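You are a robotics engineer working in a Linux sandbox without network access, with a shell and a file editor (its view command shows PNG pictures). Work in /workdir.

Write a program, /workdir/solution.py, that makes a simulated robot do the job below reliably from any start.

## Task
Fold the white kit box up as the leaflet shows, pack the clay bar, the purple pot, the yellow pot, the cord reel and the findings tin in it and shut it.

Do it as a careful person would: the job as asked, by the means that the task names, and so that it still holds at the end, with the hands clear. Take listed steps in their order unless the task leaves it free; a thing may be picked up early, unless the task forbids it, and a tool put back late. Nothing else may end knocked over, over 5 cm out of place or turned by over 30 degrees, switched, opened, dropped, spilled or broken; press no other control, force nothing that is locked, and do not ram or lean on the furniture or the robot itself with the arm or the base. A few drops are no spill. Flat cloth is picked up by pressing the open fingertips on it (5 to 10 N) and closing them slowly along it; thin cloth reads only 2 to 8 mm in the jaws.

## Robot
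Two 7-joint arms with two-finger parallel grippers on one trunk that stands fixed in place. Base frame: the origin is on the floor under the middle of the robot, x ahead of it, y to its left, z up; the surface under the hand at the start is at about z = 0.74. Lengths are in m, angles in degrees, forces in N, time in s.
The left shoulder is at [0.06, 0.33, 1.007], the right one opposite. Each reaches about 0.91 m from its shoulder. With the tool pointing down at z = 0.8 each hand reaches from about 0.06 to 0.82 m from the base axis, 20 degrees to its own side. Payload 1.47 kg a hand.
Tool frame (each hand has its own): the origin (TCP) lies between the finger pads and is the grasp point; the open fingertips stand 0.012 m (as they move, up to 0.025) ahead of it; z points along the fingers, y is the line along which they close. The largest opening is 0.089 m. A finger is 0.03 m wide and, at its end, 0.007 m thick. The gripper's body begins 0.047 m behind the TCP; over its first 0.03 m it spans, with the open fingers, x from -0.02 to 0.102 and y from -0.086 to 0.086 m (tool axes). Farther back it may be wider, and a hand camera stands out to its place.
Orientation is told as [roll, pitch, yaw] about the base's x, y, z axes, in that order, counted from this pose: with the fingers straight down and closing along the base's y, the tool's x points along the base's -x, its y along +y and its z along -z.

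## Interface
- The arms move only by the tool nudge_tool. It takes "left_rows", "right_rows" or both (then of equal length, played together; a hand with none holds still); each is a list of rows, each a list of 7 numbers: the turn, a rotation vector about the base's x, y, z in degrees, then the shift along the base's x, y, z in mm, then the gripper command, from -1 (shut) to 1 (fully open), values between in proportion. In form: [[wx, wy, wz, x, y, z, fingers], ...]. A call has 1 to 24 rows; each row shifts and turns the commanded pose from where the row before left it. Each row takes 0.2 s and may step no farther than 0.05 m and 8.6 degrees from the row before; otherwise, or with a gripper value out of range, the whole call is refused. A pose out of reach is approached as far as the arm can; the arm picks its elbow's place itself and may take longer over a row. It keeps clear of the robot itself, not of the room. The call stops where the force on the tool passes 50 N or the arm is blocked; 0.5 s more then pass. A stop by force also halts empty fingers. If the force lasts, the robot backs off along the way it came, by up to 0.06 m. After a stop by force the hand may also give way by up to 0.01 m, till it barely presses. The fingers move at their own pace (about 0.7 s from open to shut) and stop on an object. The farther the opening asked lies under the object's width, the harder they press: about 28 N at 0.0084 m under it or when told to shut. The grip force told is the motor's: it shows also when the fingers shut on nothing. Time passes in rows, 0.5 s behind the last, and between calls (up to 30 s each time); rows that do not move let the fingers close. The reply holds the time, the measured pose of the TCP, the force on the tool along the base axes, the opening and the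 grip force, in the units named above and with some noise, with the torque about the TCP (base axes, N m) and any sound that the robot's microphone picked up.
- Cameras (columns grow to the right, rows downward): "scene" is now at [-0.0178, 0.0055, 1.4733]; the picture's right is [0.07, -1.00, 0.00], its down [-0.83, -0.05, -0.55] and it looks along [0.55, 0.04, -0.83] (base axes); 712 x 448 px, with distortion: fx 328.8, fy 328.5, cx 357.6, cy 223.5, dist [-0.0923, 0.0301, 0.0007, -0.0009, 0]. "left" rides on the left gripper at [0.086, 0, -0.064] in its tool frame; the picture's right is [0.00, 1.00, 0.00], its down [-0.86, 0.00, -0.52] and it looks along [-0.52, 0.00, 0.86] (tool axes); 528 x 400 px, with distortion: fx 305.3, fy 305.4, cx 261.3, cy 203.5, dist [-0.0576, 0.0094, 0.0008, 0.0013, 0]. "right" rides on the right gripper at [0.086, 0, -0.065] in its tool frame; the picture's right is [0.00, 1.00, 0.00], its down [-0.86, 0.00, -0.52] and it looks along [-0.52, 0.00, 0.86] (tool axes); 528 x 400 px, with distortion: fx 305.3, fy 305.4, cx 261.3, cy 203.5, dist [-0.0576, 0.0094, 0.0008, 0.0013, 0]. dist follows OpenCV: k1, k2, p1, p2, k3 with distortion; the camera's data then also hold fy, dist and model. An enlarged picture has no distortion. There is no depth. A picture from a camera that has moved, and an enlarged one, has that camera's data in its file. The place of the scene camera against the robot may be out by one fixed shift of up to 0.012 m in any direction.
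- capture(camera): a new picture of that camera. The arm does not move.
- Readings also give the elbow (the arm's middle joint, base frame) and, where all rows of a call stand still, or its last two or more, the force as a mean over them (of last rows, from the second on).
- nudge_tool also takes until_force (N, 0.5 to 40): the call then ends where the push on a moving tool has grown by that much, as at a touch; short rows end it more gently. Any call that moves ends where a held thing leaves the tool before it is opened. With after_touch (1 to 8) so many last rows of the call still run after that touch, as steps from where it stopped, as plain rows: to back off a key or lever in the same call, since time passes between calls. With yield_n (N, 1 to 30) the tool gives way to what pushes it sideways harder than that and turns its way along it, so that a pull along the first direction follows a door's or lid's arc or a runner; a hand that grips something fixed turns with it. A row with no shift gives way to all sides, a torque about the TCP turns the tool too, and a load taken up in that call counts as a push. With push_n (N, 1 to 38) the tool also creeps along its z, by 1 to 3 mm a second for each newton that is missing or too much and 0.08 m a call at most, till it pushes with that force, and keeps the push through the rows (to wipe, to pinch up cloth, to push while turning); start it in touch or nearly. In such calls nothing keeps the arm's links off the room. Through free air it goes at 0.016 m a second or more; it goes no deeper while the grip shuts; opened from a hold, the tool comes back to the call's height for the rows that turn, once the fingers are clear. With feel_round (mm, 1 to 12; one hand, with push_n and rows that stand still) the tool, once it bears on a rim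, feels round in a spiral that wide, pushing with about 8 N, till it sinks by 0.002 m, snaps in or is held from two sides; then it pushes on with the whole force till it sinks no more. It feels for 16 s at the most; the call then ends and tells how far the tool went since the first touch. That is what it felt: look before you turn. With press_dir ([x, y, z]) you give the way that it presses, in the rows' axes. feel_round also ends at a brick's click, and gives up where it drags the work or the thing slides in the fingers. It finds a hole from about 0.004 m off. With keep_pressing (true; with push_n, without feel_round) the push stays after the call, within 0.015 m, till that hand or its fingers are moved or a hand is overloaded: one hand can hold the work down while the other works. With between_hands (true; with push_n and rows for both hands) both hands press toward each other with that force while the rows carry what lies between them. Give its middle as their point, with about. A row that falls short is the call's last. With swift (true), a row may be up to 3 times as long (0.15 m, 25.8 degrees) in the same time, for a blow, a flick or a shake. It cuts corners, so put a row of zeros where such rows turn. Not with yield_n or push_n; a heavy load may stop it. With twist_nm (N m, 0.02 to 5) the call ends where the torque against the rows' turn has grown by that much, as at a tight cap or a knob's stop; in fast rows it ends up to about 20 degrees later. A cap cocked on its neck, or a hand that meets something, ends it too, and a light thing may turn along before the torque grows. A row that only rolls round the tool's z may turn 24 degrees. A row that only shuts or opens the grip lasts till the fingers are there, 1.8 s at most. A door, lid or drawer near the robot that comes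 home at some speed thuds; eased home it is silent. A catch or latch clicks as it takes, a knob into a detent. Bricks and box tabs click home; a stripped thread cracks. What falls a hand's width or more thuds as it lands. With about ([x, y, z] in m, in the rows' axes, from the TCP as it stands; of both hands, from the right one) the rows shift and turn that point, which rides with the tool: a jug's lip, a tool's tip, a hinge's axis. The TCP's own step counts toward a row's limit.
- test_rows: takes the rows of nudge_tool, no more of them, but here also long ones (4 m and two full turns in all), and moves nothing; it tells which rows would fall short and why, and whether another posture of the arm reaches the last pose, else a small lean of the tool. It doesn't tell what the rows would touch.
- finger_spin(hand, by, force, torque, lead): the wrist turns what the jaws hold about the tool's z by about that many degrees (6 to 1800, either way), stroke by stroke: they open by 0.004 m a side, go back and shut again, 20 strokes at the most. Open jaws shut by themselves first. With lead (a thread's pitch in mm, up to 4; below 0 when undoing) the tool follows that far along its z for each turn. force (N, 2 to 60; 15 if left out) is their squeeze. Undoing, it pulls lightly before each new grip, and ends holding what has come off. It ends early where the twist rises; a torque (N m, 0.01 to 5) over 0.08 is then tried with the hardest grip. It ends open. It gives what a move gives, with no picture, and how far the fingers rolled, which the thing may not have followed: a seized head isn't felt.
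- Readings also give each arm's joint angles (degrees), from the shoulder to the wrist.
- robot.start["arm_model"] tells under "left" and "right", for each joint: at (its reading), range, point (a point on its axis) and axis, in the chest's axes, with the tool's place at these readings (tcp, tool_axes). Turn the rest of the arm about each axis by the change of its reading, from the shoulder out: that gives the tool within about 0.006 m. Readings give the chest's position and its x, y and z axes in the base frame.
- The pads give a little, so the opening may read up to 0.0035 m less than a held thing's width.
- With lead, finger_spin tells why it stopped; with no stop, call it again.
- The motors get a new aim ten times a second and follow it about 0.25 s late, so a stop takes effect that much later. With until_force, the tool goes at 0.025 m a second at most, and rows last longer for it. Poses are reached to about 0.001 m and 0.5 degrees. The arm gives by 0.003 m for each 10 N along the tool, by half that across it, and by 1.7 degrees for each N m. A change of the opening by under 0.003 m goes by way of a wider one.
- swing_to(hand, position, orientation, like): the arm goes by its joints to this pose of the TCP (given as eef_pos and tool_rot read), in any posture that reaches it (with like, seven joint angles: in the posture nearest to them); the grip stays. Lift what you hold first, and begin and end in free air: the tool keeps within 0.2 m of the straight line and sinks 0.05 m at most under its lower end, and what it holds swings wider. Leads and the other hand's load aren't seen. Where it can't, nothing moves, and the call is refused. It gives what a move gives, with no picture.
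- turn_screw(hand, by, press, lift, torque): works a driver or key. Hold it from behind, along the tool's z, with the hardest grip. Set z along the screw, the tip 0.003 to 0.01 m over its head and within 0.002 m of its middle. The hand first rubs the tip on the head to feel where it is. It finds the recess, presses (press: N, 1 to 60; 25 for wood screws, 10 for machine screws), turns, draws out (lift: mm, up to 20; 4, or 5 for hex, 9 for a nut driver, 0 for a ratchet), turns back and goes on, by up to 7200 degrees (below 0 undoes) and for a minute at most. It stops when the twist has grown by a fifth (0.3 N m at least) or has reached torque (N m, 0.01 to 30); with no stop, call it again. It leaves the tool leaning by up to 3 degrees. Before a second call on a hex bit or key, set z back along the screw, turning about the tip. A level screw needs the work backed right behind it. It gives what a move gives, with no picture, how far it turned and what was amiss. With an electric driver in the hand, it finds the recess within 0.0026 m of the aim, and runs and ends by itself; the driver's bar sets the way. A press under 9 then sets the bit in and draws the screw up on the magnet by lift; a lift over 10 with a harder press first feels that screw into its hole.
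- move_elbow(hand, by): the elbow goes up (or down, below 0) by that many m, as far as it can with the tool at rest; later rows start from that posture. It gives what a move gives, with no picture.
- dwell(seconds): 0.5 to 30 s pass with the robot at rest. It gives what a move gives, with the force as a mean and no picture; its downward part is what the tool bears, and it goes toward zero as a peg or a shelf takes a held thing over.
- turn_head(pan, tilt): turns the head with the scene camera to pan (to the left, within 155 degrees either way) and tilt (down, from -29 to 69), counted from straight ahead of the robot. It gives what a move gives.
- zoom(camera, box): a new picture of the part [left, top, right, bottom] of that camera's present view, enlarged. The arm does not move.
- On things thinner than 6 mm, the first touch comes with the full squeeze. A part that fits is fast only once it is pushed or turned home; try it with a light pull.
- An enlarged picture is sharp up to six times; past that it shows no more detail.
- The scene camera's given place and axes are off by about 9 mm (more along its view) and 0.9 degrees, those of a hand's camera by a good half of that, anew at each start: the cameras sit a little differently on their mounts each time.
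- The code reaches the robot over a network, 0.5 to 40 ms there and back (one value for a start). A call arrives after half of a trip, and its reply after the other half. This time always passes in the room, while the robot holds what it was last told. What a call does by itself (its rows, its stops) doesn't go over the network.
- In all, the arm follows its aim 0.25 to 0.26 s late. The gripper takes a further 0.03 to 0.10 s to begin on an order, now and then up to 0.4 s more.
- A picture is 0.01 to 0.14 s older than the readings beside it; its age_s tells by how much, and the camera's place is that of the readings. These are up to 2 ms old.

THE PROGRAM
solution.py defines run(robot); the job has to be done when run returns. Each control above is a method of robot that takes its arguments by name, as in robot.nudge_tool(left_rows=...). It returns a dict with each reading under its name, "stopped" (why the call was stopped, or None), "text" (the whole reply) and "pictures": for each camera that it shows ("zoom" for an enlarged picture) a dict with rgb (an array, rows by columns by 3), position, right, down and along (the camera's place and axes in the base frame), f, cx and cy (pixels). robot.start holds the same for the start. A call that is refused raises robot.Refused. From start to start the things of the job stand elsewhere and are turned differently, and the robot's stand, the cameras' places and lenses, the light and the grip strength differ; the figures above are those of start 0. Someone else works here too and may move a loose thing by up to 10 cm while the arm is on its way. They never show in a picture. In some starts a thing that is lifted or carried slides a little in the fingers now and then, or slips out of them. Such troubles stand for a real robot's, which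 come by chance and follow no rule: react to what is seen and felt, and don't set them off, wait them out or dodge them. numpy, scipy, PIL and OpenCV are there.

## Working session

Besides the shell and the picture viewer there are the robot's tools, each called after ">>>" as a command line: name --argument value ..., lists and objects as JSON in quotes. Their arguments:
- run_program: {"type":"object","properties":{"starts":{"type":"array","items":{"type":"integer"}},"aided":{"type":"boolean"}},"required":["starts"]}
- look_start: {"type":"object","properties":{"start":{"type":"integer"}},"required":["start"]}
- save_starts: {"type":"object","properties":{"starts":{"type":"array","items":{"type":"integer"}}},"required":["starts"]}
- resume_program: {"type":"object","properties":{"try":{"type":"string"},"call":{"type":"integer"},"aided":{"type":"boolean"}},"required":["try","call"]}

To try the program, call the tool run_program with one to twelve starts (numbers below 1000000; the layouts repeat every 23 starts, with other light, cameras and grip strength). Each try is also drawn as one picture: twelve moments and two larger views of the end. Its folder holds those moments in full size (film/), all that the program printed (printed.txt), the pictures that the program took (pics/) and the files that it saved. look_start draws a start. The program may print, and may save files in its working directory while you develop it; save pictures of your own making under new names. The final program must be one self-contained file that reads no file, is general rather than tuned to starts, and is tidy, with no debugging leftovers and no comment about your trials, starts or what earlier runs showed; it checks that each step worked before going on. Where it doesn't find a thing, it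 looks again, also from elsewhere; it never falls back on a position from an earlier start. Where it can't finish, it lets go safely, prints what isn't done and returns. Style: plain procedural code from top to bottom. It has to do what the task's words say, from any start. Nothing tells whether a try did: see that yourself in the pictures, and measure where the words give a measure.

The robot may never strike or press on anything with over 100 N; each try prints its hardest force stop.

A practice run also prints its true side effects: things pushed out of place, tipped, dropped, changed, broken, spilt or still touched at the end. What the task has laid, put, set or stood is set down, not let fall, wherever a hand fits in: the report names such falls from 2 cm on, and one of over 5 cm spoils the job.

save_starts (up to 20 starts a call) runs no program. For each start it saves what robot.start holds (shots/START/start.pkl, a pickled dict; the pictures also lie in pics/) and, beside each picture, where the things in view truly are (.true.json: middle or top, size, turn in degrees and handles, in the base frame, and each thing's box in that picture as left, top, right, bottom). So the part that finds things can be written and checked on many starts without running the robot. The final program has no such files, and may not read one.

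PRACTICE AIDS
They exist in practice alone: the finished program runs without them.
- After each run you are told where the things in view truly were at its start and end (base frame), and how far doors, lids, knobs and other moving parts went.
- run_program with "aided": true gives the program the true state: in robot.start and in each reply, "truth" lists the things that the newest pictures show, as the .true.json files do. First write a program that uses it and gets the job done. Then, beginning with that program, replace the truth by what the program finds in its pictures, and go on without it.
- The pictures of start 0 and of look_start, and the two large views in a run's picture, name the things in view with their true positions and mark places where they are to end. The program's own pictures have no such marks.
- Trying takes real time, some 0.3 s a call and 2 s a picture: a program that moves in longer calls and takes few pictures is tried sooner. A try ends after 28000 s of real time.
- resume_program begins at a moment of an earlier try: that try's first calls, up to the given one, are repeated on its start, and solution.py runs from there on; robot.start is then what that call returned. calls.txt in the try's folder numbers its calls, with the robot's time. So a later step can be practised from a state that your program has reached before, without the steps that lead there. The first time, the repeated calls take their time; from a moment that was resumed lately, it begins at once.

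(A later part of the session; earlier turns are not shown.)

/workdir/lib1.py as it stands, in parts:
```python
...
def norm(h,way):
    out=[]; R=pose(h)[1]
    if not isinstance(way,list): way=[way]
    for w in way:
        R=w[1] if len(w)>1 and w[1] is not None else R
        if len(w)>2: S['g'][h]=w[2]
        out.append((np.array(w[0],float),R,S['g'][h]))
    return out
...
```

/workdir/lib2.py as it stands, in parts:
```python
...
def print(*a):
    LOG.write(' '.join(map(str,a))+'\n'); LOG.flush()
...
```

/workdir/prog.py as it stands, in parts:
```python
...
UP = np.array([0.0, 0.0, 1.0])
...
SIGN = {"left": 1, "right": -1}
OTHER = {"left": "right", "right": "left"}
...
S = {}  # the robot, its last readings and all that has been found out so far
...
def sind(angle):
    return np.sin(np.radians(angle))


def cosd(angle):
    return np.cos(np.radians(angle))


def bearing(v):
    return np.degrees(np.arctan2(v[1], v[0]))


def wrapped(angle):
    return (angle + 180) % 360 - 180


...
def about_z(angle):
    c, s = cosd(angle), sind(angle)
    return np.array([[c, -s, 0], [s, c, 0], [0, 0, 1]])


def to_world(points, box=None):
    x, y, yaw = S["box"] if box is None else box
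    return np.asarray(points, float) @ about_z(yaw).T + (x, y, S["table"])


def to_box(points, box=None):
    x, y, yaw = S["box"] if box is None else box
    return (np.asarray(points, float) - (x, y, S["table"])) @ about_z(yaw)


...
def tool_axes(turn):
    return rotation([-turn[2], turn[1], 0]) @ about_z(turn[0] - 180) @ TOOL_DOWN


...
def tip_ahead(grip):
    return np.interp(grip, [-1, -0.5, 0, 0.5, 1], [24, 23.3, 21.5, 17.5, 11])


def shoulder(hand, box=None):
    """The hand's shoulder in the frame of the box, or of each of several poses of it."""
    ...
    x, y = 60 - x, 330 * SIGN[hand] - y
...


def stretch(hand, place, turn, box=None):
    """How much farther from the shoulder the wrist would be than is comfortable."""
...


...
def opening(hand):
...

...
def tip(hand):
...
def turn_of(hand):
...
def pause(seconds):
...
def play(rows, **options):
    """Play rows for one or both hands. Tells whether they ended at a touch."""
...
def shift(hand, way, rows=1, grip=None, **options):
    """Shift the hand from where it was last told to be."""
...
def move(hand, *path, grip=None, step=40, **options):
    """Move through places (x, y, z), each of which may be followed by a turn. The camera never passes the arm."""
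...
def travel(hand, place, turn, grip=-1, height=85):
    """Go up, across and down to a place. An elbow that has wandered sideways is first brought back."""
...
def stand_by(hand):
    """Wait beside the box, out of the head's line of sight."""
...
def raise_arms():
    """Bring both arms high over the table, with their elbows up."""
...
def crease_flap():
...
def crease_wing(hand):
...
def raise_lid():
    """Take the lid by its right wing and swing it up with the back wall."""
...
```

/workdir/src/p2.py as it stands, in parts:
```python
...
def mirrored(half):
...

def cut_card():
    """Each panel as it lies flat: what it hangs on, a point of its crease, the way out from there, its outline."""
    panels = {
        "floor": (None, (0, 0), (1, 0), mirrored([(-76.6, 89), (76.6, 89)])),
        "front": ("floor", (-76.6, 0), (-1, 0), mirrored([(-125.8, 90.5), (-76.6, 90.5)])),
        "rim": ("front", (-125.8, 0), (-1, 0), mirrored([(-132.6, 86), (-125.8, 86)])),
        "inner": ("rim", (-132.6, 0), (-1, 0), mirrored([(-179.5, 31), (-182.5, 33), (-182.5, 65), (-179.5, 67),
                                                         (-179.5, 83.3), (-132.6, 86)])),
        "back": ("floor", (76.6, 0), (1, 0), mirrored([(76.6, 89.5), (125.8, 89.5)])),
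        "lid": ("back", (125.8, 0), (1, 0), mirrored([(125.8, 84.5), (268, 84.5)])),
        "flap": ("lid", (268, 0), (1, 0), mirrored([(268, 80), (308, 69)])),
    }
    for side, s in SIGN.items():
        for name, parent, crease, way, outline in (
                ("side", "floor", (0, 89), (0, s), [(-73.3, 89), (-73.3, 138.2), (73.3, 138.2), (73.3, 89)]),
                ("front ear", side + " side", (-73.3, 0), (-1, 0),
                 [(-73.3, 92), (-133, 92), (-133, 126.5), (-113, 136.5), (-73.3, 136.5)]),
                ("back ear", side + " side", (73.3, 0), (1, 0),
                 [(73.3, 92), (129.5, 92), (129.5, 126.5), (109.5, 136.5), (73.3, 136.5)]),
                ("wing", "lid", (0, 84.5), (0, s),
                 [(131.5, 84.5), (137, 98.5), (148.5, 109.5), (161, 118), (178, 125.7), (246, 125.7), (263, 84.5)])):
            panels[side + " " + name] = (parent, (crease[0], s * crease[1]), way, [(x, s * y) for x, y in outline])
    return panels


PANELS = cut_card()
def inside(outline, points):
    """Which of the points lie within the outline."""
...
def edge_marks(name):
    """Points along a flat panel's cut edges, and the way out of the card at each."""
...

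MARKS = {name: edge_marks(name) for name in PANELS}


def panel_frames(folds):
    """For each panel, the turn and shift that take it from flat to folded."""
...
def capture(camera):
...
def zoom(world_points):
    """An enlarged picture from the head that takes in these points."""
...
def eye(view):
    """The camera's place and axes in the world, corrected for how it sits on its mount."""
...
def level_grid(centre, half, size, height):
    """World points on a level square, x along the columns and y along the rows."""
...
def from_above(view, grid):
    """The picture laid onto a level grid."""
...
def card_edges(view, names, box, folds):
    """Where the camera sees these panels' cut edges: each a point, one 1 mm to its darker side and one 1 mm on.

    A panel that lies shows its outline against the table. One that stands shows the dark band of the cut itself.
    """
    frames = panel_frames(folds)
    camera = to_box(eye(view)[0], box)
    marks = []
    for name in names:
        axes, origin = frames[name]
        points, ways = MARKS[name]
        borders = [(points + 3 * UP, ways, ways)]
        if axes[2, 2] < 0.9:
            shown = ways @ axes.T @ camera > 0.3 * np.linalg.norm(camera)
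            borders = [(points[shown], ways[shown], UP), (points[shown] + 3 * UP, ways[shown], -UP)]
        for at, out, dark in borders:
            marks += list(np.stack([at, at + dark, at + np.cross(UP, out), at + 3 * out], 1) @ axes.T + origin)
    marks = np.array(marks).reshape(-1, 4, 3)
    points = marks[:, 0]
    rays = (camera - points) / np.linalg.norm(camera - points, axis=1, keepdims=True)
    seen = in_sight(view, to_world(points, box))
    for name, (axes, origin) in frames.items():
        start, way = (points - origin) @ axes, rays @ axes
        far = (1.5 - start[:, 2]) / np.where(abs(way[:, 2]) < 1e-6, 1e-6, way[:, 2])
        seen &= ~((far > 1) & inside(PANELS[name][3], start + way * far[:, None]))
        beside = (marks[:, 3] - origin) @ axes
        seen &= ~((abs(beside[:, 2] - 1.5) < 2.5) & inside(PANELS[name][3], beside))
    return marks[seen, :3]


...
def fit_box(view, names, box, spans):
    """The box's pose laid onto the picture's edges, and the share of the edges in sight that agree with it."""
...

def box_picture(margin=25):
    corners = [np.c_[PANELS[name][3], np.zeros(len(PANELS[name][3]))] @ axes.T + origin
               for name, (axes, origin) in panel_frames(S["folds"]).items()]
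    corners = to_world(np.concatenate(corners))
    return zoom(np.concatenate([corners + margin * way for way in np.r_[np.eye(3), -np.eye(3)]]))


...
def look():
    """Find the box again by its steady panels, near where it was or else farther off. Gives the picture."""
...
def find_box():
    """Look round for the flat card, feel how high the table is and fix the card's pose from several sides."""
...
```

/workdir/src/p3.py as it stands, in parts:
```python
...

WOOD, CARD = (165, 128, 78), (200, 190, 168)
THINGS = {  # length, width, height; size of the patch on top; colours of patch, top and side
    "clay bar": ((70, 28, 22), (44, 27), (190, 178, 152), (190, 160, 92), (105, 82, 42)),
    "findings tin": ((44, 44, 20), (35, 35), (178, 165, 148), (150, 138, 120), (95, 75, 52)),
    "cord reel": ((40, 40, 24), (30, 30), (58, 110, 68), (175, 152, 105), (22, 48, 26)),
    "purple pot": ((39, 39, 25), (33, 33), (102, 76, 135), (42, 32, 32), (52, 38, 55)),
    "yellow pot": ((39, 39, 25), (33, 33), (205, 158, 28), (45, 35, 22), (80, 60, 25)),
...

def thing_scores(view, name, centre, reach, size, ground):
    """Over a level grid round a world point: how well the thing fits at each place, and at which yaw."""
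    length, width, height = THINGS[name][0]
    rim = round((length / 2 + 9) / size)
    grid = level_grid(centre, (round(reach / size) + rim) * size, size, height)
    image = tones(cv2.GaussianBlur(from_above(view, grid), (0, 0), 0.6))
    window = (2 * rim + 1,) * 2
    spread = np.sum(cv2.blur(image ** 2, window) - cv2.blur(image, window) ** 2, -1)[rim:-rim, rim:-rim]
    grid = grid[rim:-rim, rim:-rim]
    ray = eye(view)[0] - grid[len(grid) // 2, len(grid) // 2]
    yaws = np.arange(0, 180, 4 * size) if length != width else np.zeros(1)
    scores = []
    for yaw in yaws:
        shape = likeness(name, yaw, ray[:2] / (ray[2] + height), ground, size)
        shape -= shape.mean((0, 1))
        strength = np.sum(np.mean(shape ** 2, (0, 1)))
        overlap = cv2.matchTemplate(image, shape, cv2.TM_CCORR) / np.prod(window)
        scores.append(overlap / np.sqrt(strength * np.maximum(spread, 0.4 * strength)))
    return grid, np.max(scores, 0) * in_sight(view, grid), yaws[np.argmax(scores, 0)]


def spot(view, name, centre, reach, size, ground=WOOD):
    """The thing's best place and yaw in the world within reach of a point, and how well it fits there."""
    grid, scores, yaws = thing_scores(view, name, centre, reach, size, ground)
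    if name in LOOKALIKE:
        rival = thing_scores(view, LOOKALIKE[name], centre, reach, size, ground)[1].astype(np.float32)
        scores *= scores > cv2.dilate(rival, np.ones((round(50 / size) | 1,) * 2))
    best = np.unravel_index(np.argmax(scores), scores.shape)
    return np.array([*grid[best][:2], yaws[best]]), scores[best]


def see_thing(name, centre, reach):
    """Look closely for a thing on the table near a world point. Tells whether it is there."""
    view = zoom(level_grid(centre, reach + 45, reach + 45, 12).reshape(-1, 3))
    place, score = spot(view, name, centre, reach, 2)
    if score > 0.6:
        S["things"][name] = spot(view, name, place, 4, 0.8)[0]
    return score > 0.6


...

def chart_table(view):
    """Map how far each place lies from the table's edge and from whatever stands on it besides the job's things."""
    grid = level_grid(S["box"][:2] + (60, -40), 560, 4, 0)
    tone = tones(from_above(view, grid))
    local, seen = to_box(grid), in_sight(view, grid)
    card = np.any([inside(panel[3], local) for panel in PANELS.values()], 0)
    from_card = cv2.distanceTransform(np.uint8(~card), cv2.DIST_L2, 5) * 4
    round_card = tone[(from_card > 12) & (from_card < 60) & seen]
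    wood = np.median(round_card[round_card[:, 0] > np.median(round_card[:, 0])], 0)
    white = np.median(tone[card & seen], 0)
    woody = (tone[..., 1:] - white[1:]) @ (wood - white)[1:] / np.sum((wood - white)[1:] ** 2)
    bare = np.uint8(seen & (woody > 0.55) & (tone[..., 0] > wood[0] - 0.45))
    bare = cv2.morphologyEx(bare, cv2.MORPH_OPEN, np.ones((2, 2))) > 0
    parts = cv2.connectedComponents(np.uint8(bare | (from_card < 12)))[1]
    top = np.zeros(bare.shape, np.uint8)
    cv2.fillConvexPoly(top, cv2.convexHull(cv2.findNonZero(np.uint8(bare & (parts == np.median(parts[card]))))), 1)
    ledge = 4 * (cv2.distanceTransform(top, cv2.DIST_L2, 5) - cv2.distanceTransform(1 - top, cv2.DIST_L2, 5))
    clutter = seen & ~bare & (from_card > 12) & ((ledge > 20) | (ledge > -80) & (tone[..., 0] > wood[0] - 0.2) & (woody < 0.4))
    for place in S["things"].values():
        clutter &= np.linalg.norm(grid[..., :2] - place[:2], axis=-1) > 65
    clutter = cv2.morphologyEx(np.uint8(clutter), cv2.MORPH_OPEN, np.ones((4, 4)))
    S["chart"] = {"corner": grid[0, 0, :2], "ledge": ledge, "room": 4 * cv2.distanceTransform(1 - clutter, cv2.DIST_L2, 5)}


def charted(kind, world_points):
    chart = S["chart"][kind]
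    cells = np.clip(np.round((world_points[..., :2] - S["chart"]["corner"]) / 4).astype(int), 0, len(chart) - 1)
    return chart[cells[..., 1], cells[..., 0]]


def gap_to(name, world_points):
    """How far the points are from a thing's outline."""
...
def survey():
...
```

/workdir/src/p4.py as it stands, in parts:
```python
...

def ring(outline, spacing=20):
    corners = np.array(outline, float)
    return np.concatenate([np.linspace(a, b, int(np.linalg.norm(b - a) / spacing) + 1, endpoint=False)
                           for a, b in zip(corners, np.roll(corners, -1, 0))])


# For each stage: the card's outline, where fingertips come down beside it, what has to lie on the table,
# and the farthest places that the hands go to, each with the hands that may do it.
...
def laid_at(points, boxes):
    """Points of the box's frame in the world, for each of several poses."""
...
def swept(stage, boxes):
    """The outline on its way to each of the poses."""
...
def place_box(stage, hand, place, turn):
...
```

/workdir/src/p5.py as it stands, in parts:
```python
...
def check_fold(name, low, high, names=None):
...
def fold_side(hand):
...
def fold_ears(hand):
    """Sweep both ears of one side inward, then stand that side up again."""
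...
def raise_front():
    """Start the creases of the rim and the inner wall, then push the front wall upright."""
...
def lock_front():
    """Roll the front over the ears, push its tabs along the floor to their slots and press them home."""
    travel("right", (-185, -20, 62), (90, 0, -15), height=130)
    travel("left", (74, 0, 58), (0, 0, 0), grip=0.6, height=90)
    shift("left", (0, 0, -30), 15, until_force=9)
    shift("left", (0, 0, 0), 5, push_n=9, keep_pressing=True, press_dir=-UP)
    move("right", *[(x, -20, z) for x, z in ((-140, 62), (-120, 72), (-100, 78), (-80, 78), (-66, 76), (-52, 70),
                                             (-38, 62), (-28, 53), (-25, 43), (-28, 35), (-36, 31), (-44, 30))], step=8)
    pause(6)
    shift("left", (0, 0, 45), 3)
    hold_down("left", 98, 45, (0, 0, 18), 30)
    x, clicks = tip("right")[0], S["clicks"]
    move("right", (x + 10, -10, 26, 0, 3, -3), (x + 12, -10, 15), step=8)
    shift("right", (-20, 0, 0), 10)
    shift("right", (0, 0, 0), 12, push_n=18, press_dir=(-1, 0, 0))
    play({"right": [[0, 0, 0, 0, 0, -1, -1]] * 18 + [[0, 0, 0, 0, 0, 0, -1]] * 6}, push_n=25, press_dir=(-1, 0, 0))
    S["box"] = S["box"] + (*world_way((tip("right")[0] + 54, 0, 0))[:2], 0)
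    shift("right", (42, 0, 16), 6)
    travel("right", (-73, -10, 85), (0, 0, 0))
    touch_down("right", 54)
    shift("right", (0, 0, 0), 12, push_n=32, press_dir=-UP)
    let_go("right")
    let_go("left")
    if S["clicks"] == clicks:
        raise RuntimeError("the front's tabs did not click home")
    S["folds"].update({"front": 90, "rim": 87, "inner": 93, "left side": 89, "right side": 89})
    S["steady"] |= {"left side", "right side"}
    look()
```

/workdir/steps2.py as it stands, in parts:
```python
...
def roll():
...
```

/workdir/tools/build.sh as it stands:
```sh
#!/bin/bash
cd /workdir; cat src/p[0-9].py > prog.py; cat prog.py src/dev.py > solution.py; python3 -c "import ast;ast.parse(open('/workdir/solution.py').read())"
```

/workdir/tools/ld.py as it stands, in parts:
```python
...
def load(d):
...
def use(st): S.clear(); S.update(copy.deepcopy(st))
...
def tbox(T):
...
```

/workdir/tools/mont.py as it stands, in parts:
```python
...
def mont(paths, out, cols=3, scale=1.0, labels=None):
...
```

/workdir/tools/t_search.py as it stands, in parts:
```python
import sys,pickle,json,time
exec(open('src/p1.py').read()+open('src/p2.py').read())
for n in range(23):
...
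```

View /workdir/view/a.png

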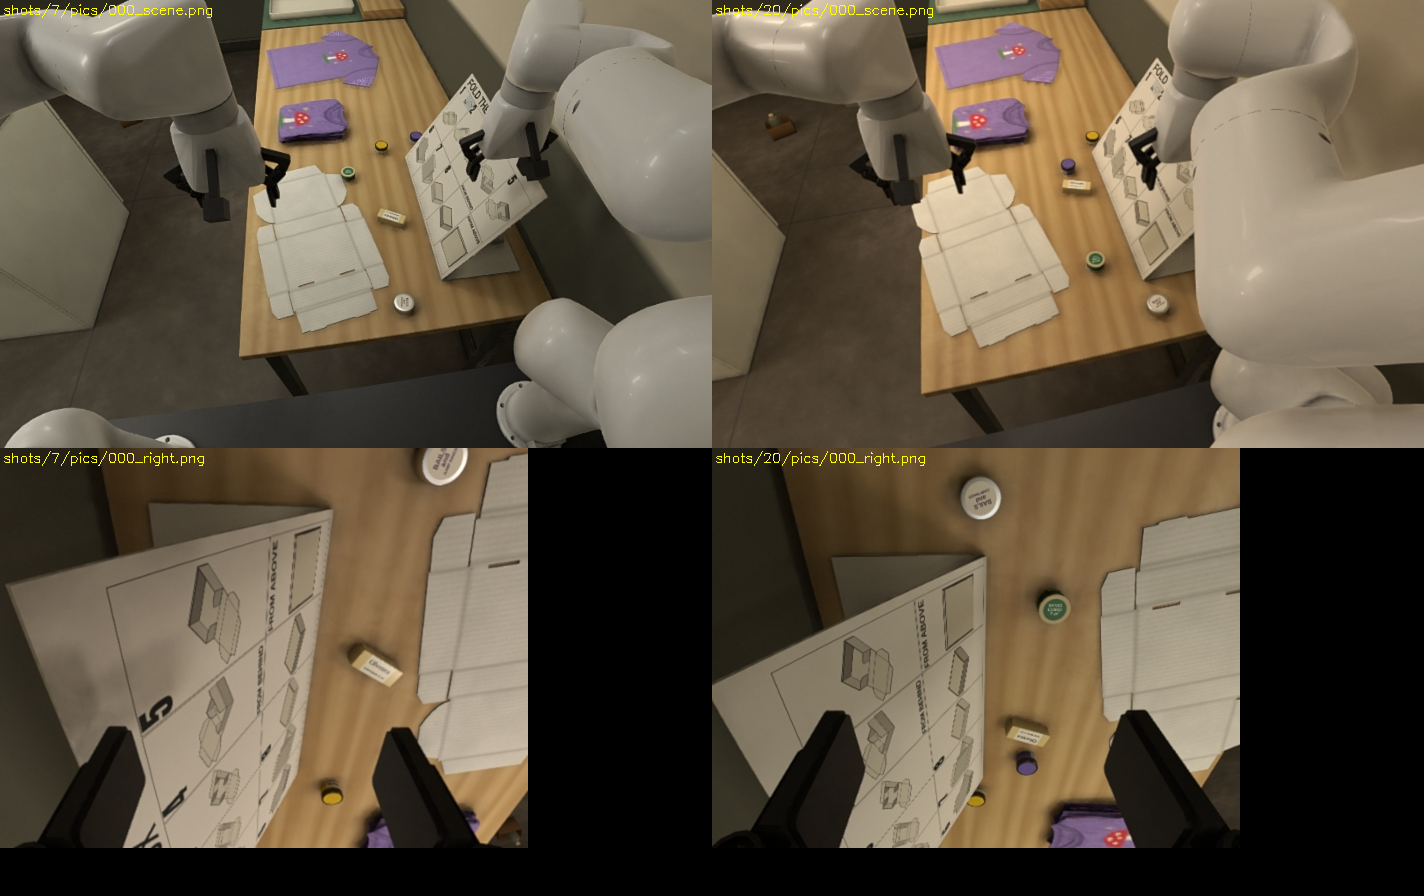

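```bash
cd /workdir; python3 - <<'E'
p=open('src/p2.py').read()
p=p.replace('''MARKS = {name: edge_marks(name) for name in PANELS}
''','''MARKS = {name: edge_marks(name) for name in PANELS}
BROWS = {"rim": -125.0, "lid": 268.5}  # creases that show as an edge once the panel has been turned face down
''')
p=p.replace('''        for at, out, dark in borders:
''','''        if axes[2, 2] < -0.5 and name in BROWS:
            out = np.tile([1.0, 0, 0], (40, 1))
            borders = [(np.linspace((BROWS[name], -78, 0), (BROWS[name], 78, 0), 40), out, out)]
        for at, out, dark in borders:
''')
p=p.replace('''def box_picture(margin=25):
    corners = [np.c_[PANELS[name][3], np.zeros(len(PANELS[name][3]))] @ axes.T + origin
               for name, (axes, origin) in panel_frames(S["folds"]).items()]
    corners = to_world(np.concatenate(corners))
    return zoom(np.concatenate([corners + margin * way for way in np.r_[np.eye(3), -np.eye(3)]]))
''','''def box_points():
    """Points along all edges and creases of the box as it is folded now."""
    rings = {name: ring(panel[3], 8) for name, panel in PANELS.items()}
    return np.concatenate([np.c_[rings[name], np.full(len(rings[name]), 1.5)] @ axes.T + origin
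                           for name, (axes, origin) in panel_frames(S["folds"]).items()])


def box_picture(margin=25):
    points = to_world(box_points())
    return zoom(np.concatenate([points + margin * way for way in np.r_[np.eye(3), -np.eye(3)]]))
''')
ring='''def ring(outline, spacing=20):
    corners = np.array(outline, float)
    return np.concatenate([np.linspace(a, b, int(np.linalg.norm(b - a) / spacing) + 1, endpoint=False)
                           for a, b in zip(corners, np.roll(corners, -1, 0))])


'''
p=p.replace('def cut_card():',ring+'def cut_card():')
open('src/p2.py','w').write(p)
q=open('src/p4.py').read().replace(ring,'')
open('src/p4.py','w').write(q)

p=open('src/p5.py').read()
p=p.replace('S["steady"] |= {"left side", "right side"}','S["steady"] |= {"left side", "right side", "rim", "left back ear", "right back ear"}')
open('src/p5.py','w').write(p)

p=open('src/p3.py').read()
a=p.index('def see_thing'); b=p.index('def chart_table')
p=p[:a]+'''def in_tray(world_point):
    return S["folds"]["front"] > 80 and np.all(abs(to_box((*world_point[:2], 0))[:2]) < (75, 88))


def see_thing(name, centre, reach, view=None):
    """Look closely for a thing near a world point. Tells whether it is there."""
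    view = view or zoom(level_grid(centre, reach + 45, reach + 45, 12).reshape(-1, 3))
    place, score = spot(view, name, centre, reach, 2)
    if score > 0.6:
        S["things"][name] = spot(view, name, place, 4, 0.8)[0]
    return score > 0.6


def find_thing(name):
    """Look for a thing where it last was, then in the tray, then all over the table."""
    if name in S["things"] and see_thing(name, S["things"][name], 60):
        return True
    S["things"].pop(name, None)
    if in_tray(S["box"]) and see_thing(name, S["box"], 75):
        return True
    place, score = spot(capture("scene"), name, S["box"][:2] + (130, -80), 460, 3)
    return score > 0.45 and see_thing(name, place, 30)


'''+p[b:]
p=p.replace('''def thing_scores(view, name, centre, reach, size, ground):''','def thing_scores(view, name, centre, reach, size):')
p=p.replace('''    length, width, height = THINGS[name][0]
    rim = round((length / 2 + 9) / size)
    grid = level_grid(centre, (round(reach / size) + rim) * size, size, height)
''','''    length, width, height = THINGS[name][0]
    ground, floor = (CARD, 3) if in_tray(centre) else (WOOD, 0)
    rim = round((length / 2 + 9) / size)
    grid = level_grid(centre, (round(reach / size) + rim) * size, size, floor + height)
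''')
p=p.replace('size, ground=WOOD):','size):').replace('reach, size, ground)','reach, size)')
p=p.replace('WOOD, CARD = (165, 128, 78), (200, 190, 168)','WOOD, CARD = (165, 128, 78), (150, 143, 120)')
a=p.index('    clutter = seen & ~bare'); b=p.index('def charted')
p=p[:a]+'''    known = from_card < 12
    for name, height in ((name, height) for name in S["things"] for height in (0, 25)):
        known |= gap_to(name, grid + (eye(view)[0] - grid) * height / (eye(view)[0][2] - S["table"])) < 14
    pale = (tone[..., 0] > wood[0] - 0.2) & (woody < 0.4)
    clutter = seen & ~bare & ~known & ((ledge > 20) | (ledge > -80) & pale)
    room = distance_to(cv2.morphologyEx(np.uint8(clutter), cv2.MORPH_OPEN, np.ones((4, 4))))
    S["chart"] = {"corner": grid[0, 0, :2], "ledge": ledge, "room": room,
                  "rise": 1.5 * (distance_to(bare | known) - room)}


'''+p[b:]
p=p.replace('from_card = cv2.distanceTransform(np.uint8(~card), cv2.DIST_L2, 5) * 4','from_card = distance_to(card)')
p=p.replace('ledge = 4 * (cv2.distanceTransform(top, cv2.DIST_L2, 5) - cv2.distanceTransform(1 - top, cv2.DIST_L2, 5))','ledge = distance_to(top == 0) - distance_to(top)')
p=p.replace('''def chart_table(view):
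    """Map how far each place lies from the table's edge and from whatever stands on it besides the job's things."""''','''def distance_to(cells):
    return 4 * cv2.distanceTransform(np.uint8(cells == 0), cv2.DIST_L2, 5)


def chart_table(view):
    """Map the way to the table's edge, the way to whatever else stands on it, and how high that may rise."""''')
open('src/p3.py','w').write(p)
E
cat > src/p7.py <<'E'


# ---------------------------------------------------------------- carrying the things

BAR_SLOT = (51, 0)
ROUND_SLOTS = [(13, 36), (13, -36), (-33, 36), (-33, -36)]


def obstacles(skip):
    """Points on the box and on all things but one."""
    points = [box_points()]
    for name in set(S["things"]) - {skip}:
        (length, width, height), (x, y, yaw) = THINGS[name][0], S["things"][name]
        outline = ring(mirrored([(-length / 2, width / 2), (length / 2, width / 2)]), 8)
        if length == width:
            outline *= length / 2 / np.linalg.norm(outline, axis=1, keepdims=True)
        outline = outline @ about_z(yaw)[:2, :2].T + (x, y)
        points += [to_box(np.c_[outline, np.full(len(outline), S["table"] + z)]) for z in (height / 2, height + 2)]
    return np.concatenate(points)


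def clearance(pose, width, points):
    """The least gap between the hand, opened so wide, and these points or the clutter on the table."""
    half, sunk = width / 2, 24 - tip_ahead(width / 44.5 - 1)
    blocks = np.array([  # each from and to: (toward the camera, aside, up from the fingertips)
        [(-15.5, half, 0), (15.5, half + 7, 8)], [(-15.5, half, 8), (15.5, half + 13, 39)],
        [(-15.5, 0, 39), (15.5, half + 22, 58)], [(-20, 0, 58 - sunk), (20, 49 + 0.42 * width, 85)],
        [(-33, 0, 69 - sunk), (33, 50, 144)], [(33, 0, 72 - sunk), (105, 22, 108)],
        [(-58, 0, 102 - sunk), (0, 40, 144)], [(-55, 0, 144), (55, 55, 330)]])
    axes = tool_axes(pose[3:]) * (1, 1, -1)
    local = (points - pose[:3]) @ axes
    local[:, 1] = abs(local[:, 1])
    outside = np.maximum(blocks[:, 0] - local[:, None], local[:, None] - blocks[:, 1])
    gaps = np.linalg.norm(outside.clip(0), axis=-1) + outside.max(-1).clip(max=0)
    corners = np.array([(x, s * high[1], z) for low, high in blocks for x in (low[0], high[0])
                        for z in (low[2], high[2]) for s in (1, -1)]) @ axes.T + pose[:3]
    return min(gaps.min(), np.min(corners[:, 2] - charted("rise", to_world(corners))) / 1.8)


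def grip_pose(base, azimuth, pitch):
    """The fingertips' place and turn when they hold a thing that stands at base, leaning away from their camera."""
    turn = (azimuth, -pitch * cosd(azimuth), -pitch * sind(azimuth))
    depth = (17 - 15.5 * sind(pitch)) / cosd(pitch)
    return np.r_[np.add(base, 22 * UP) + tool_axes(turn)[:, 2] * depth, turn]


def can_reach(hand, pose):
    home = bearing(shoulder(hand) - pose[:3])
    return stretch(hand, pose[:3], pose[3:]) <= 0 and abs(wrapped(pose[3] - home)) > 50


def base_of(name):
    place = S["things"][name]
    return to_box((*place[:2], S["table"] + 3 * in_tray(place)))


def plan_grip(name):
    """The best way to take a thing: its worth, the hand, the azimuth, the pitch and the width between the pads."""
    length, width, _ = THINGS[name][0]
    holds = [(azimuth, width) for azimuth in range(0, 360, 12)]
    if length != width:
        yaw = S["things"][name][2] - S["box"][2]
        holds = [(yaw, width), (yaw + 90, length), (yaw + 180, width), (yaw + 270, length)]
    points, ways = obstacles(name), []
    for hand in SIGN:
        for azimuth, span in holds:
            for pitch in range(0, 55, 6):
                pose = grip_pose(base_of(name), azimuth, pitch)
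                if can_reach(hand, pose):
                    gap = clearance(pose, span + 16, points)
                    strain = 0.03 * abs(wrapped(azimuth - bearing(pose[:3] - shoulder(hand))))
                    worth = 3 * min(gap, 5) + 0.5 * min(gap, 22) - 0.25 * pitch - 0.1 * span - strain
                    ways.append((worth - 0.01 * np.linalg.norm(pose[:3] - shoulder(hand)), gap, hand, azimuth, pitch, span))
    if not ways:
        raise RuntimeError(f"the {name} is out of reach")
    return max(ways)


def holding(hand, span):
    return span - 6 < opening(hand) < span + 4


def pick_up(name):
    """Take a thing and lift it off. Gives the hold: hand, pitch, width and the azimuth against the thing's yaw."""
    _, gap, hand, azimuth, pitch, span = plan_grip(name)
    if gap < -1:
        raise RuntimeError(f"there is no room for the fingers round the {name}")
    stand_by(OTHER[hand])
    pose, wide = grip_pose(base_of(name), azimuth, pitch), (span + 16) / 44.5 - 1
    travel(hand, pose[:3] + 50 * UP, pose[3:], grip=wide, height=180)
    pause(0.5)
    before = S["things"][name]
    if not see_thing(name, before, 14, capture(hand)) or np.linalg.norm((S["things"][name] - before)[:2]) > 9:
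        raise RuntimeError(f"the {name} has moved")
    if name == "clay bar":
        azimuth += (S["things"][name][2] - before[2] + 90) % 180 - 90
    pose = grip_pose(base_of(name), azimuth, pitch)
    pose[:3] -= tool_axes(pose[3:])[:, 2] * (tip_ahead(span / 44.5 - 1) - tip_ahead(wide))
    move(hand, pose + (0, 0, 30, 0, 0, 0))
    if shift(hand, pose[:3] - tip(hand), 10, until_force=5) and tip(hand)[2] > pose[2] + 4:
        raise RuntimeError(f"the fingers came down on the {name}")
    shift(hand, (0, 0, 0), grip=(span - 14) / 44.5 - 1)
    if not holding(hand, span):
        raise RuntimeError(f"the {name} was missed")
    shift(hand, (0, 0, 35), 3)
    return hand, pitch, span, azimuth - (S["things"][name][2] - S["box"][2])


def carry(name, hand, goal, span):
    """Bring a held thing over a goal, by the way on which it can stay lowest over the table."""
    start, goal = np.r_[tip(hand), turn_of(hand)], goal.copy()
    for pose in (start, goal):
        home = bearing(shoulder(hand) - pose[:3])
        pose[3] = (pose[3] - home) % 360 + home
    goal[3] += 360 * round((bearing(shoulder(hand) - start[:3]) - bearing(shoulder(hand) - goal[:3])) / 360)
    points, parts = obstacles(name), np.linspace(0, 1, 13)[:, None]
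    aside = np.r_[np.cross(UP, goal[:3] - start[:3]), 0, 0, 0] / (np.linalg.norm((goal - start)[:2]) + 20)
    routes = []
    for bow in (0, 50, -50, 100, -100):
        poses = start + (goal - start) * parts + aside * bow * np.sin(np.pi * parts ** 1.5)
        for pose in poses:
            under = points[np.linalg.norm(points[:, :2] - pose[:2], axis=1) < THINGS[name][0][0] / 2 + 30, 2]
            pose[2] = max([20, *under]) + goal[2] + 10
            while clearance(pose, span, points) < 12 and pose[2] < 200:
                pose[2] += 12
        poses[:, 2] = np.max([poses[:, 2], np.r_[poses[1:, 2], 0], np.r_[0, poses[:-1, 2]]], 0)
        off_table = np.max(30 - charted("ledge", to_world(poses[:, :3]))).clip(0)
        routes.append((poses[:, 2].mean() + 0.1 * abs(bow) + 2 * off_table, bow, poses))
    move(hand, *min(routes)[2], step=25)
    if not holding(hand, span):
        raise RuntimeError(f"the {name} slipped out of the fingers")


def set_down(name, hand, goal, span, nudge=0):
    """Lower a held thing until it stands, push it a little along x if asked to, and let go."""
    carry(name, hand, goal - (nudge, 0, 0, 0, 0, 0), span)
    move(hand, goal + (-nudge, 0, 38, 0, 0, 0), step=20)
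    if not shift(hand, (0, 0, -46), 20, until_force=3) or tip(hand)[2] > goal[2] + 14:
        raise RuntimeError(f"the {name} did not come to stand")
    shift(hand, (nudge, 0, 0.5), 2)
    shift(hand, (0, 0, 0), grip=(span + 9) / 44.5 - 1)
    shift(hand, (0, 0, 70), 4)


def free_spot(name, hand, pitch, span, stage=None, box=None):
    """The hand's pose for standing a held thing on the table: near, easy to take again and clear of the box's way."""
    grid = level_grid(S["box"][:2] + (100, 0), 400, 20, 0).reshape(-1, 3)
    radius = THINGS[name][0][0] / 2
    busy = to_world(obstacles(name))[::3, :2]
    if stage:
        busy = np.r_[busy, swept(stage, box[None])[0], laid_at(stage["fingers"], box[None])[0]]
    gap = np.min(np.linalg.norm(grid[:, None, :2] - busy, axis=-1), 1) - radius
    gap = np.min([gap, charted("room", grid) - radius - 10, charted("ledge", grid) - radius], 0)
    for pose in [S["box"]] + [box] * bool(stage):
        gap[inside(mirrored([(-80, 90), (300, 90)]), to_box(grid, pose))] = -100
    strain = np.array([min(stretch(h, place, (0, 0, 0)) for h in SIGN) for place in to_box(grid)]).clip(0)
    cost = 0.05 * np.linalg.norm(to_box(grid) - tip(hand), axis=1) + 0.5 * strain - gap.clip(max=35)
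    points = obstacles(name)
    for place in to_box(grid[np.argsort(cost)[:60]]):
        for swing in (0, 30, -30, 60, -60):
            pose = grip_pose(place, bearing(place - shoulder(hand)) + swing, pitch)
            if can_reach(hand, pose) and clearance(pose, span + 9, points) > 8:
                return pose
    raise RuntimeError(f"there is no room to stand the {name}")


def stand_on_table(name, hand, pitch, span, stage=None, box=None):
    pose = free_spot(name, hand, pitch, span, stage, box)
    set_down(name, hand, pose, span)
    S["things"][name] = np.r_[to_world(pose[:3])[:2], 0]
    stand_by(hand)
    find_thing(name)


def pack(name):
    """Put a thing into its slot in the tray. One that was taken at too flat a slant is first stood nearer."""
    for _ in range(3):
        look()
        if not find_thing(name):
            raise RuntimeError(f"the {name} was not found")
        hand, pitch, span, twist = pick_up(name)
        slot = BAR_SLOT if name == "clay bar" else ROUND_SLOTS[len(S["packed"] - {"clay bar"})]
        azimuths = (twist + 90, twist - 90) if name == "clay bar" else (0, 180)
        poses = [grip_pose((*slot, 3), azimuth, pitch) for azimuth in azimuths]
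        nudge = 7 * (name != "clay bar" or not S["packed"])
        poses = [(clearance(pose - (nudge, 0, 0, 0, 0, 0), span + 9, obstacles(name)), k, pose)
                 for k, pose in enumerate(poses) if can_reach(hand, pose)]
        if pitch and (not poses or max(poses)[0] < 1):
            stand_on_table(name, hand, pitch, span)
            continue
        set_down(name, hand, max(poses)[2], span, nudge)
        stand_by(hand)
        if not see_thing(name, to_world((*slot, 0)), 14):
            raise RuntimeError(f"the {name} is not in its slot")
        S["packed"].add(name)
        return
    raise RuntimeError(f"the {name} could not be taken upright")
E
cat > src/p8.py <<'E'


# ---------------------------------------------------------------- shutting the lid

def shut_lid():
    """With one hand before the box, swing the lid over with the other, tuck the flap in and press the lid home."""
    look()
    travel("left", (-110, 0, 38), (180, -25, 15), height=110)
    if not shift("left", (28, 0, 0), 14, until_force=1):
        shift("left", (-8, 0, 0))
    start = min(S["folds"]["back"], 45) - 5
    behind = [(89.6 + 191 * cosd(a), 0, 191 * sind(a) - 22) for a in np.linspace(start, 90, 7)]
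    travel("right", np.add(behind[0], (18, 0, 0)), (90, 0, -10), height=200)
    over = []
    for a in range(100, 161, 10):
        reach = np.interp(a, (90, 140), (120, 100))
        over.append((76.6 + reach * cosd(a) + 1.5 * sind(a) + np.interp(a, (100, 120), (11, 6)), 0,
                     50.7 + reach * sind(a) - 1.5 * cosd(a)))
    move("right", *behind, step=12)
    move("right", *over, step=10)
    shift("left", (-12, 0, 0))
    move("right", (5, 0, 83), (46, 0, 68), step=8)
    move("left", (-105, 0, 64), (-86, 0, 64), step=8)
    shift("left", (10, 0, 0), 4)
    play({"left": [[0, 0, 0, -0.4, 0, -1.6, -1]] * 4, "right": [[0, 0, 0, -0.2, 0, -1.5, -1]] * 4})
    shift("left", (-25, 0, 10), 2)
    shift("right", (0, 0, 0), 12, push_n=14, press_dir=-UP)
    stand_by("left")
    pause(10)
    shift("right", (0, 0, 15), 3)
    shift("right", (20, 0, 120), 6)
    stand_by("right")
    S["folds"].update(back=88, lid=92)
    check_fold("lid", 86, 100)
E
cat > src/p9.py <<'E'


def run(robot):
    S.update(robot=robot, now=robot.start, table=740.0, box=np.zeros(3), clicks=0, grip={"left": 1, "right": 1},
             folds=dict.fromkeys(PANELS, 0.0), steady=set(PANELS), things={}, packed=set(),
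             mount={camera: np.zeros(6) for camera in ("scene", "left", "right")})
    raise_arms()
    find_box()
    survey()
    fold_side("left")
    place_box("tray", "left", (0, 96, 24), (0, 0, 15))
    fold_side("right")
    for hand in ("right", "left"):
        fold_ears(hand)
    raise_front()
    lock_front()
    place_box("lid", "right", (-73, 0, 25), (90, 0, 0))
    crease_flap()
    for hand in ("right", "left"):
        crease_wing(hand)
    raise_lid()
    for name in THINGS:
        pack(name)
    shut_lid()
E
tools/build.sh
cat > /tmp/t.py <<'E'
exec(open('/workdir/tools/ld.py').read())
D=load('runs/060_start1')
for v in D['views']:
    use(v['state']); tb=tbox(v['truth'])
    print(v['n'],[ (fit_box(v['view'],n,tb,(4,2))[0]-tb).round(1) for n in (['left side','right side','rim'],['left side','right side','left back ear','right back ear'])])
# chart with the new code, grasp plans
D0=load('runs/050_start1'); v=[v for v in D0['views'] if v['n']<=47 and v['view']['lens'][0]][-1]; use(v['state']); chart_table(v['view']); ch=S['chart']
im=np.clip(from_above(v['view'],level_grid(ch['corner']+560,560,4,0)),0,255).astype(np.uint8)[:,:,::-1].copy()
r=np.clip(ch['rise'],0,255).astype(np.uint8); mont([im,cv2.cvtColor(r,cv2.COLOR_GRAY2BGR)],'view/a.png',2,2)
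use(D['end']); S['chart']=ch; S['packed']=set(); S['steady']|={'rim','left back ear','right back ear'}
for n in THINGS:
    t=time.time(); print(n,plan_grip(n),round(time.time()-t,2))
D['marks'][273]=copy.deepcopy(S); pickle.dump(D,open('runs/060_start1/data.pkl','wb'))
E
python3 /tmp/t.py; tail -1 runs/060_start1/calls.txt
```

```text
204 [array([-1.4, -0.5, -0.3]), array([-0.8, -0.4, -0.3])]
219 [array([-0.9,  0.3, -0.4]), array([-0.2,  0.5, -0.4])]
223 [array([-0.8, -0.6,  0.5]), array([-0.1, -0.4,  0.5])]
238 [array([-0.8,  0.2, -0.4]), array([-0.1,  0.3, -0.3])]
242 [array([-1.5, -0.2, -0.3]), array([-0.7, -0.1, -0.3])]
257 [array([-0.6, -0.1,  0.5]), array([0.1, 0.1, 0.5])]
261 [array([-1.4, -0. ,  0.5]), array([-0.8,  0.2,  0.5])]
273 [array([-1.3, -0.4, -0.1]), array([-0.6, -0.2, -0.1])]
clay bar (np.float64(15.69488910416376), np.float64(30.555555555555554), 'right', np.float64(322.6549833256114), 0, 28) 0.06
findings tin (np.float64(15.214813095900638), np.float64(21.020976544372985), 'right', 48, 0, 44) 0.69
cord reel (np.float64(14.536681311847854), np.float64(22.77777777777778), 'right', 72, 0, 40) 0.57
purple pot (np.float64(7.098377979023823), np.float64(21.286504398022824), 'right', 0, 24, 39) 0.21
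yellow pot (np.float64(7.6347348870197465), np.float64(21.685977099428428), 'right', 0, 24, 39) 0.23
273 581.7 s zoom
```

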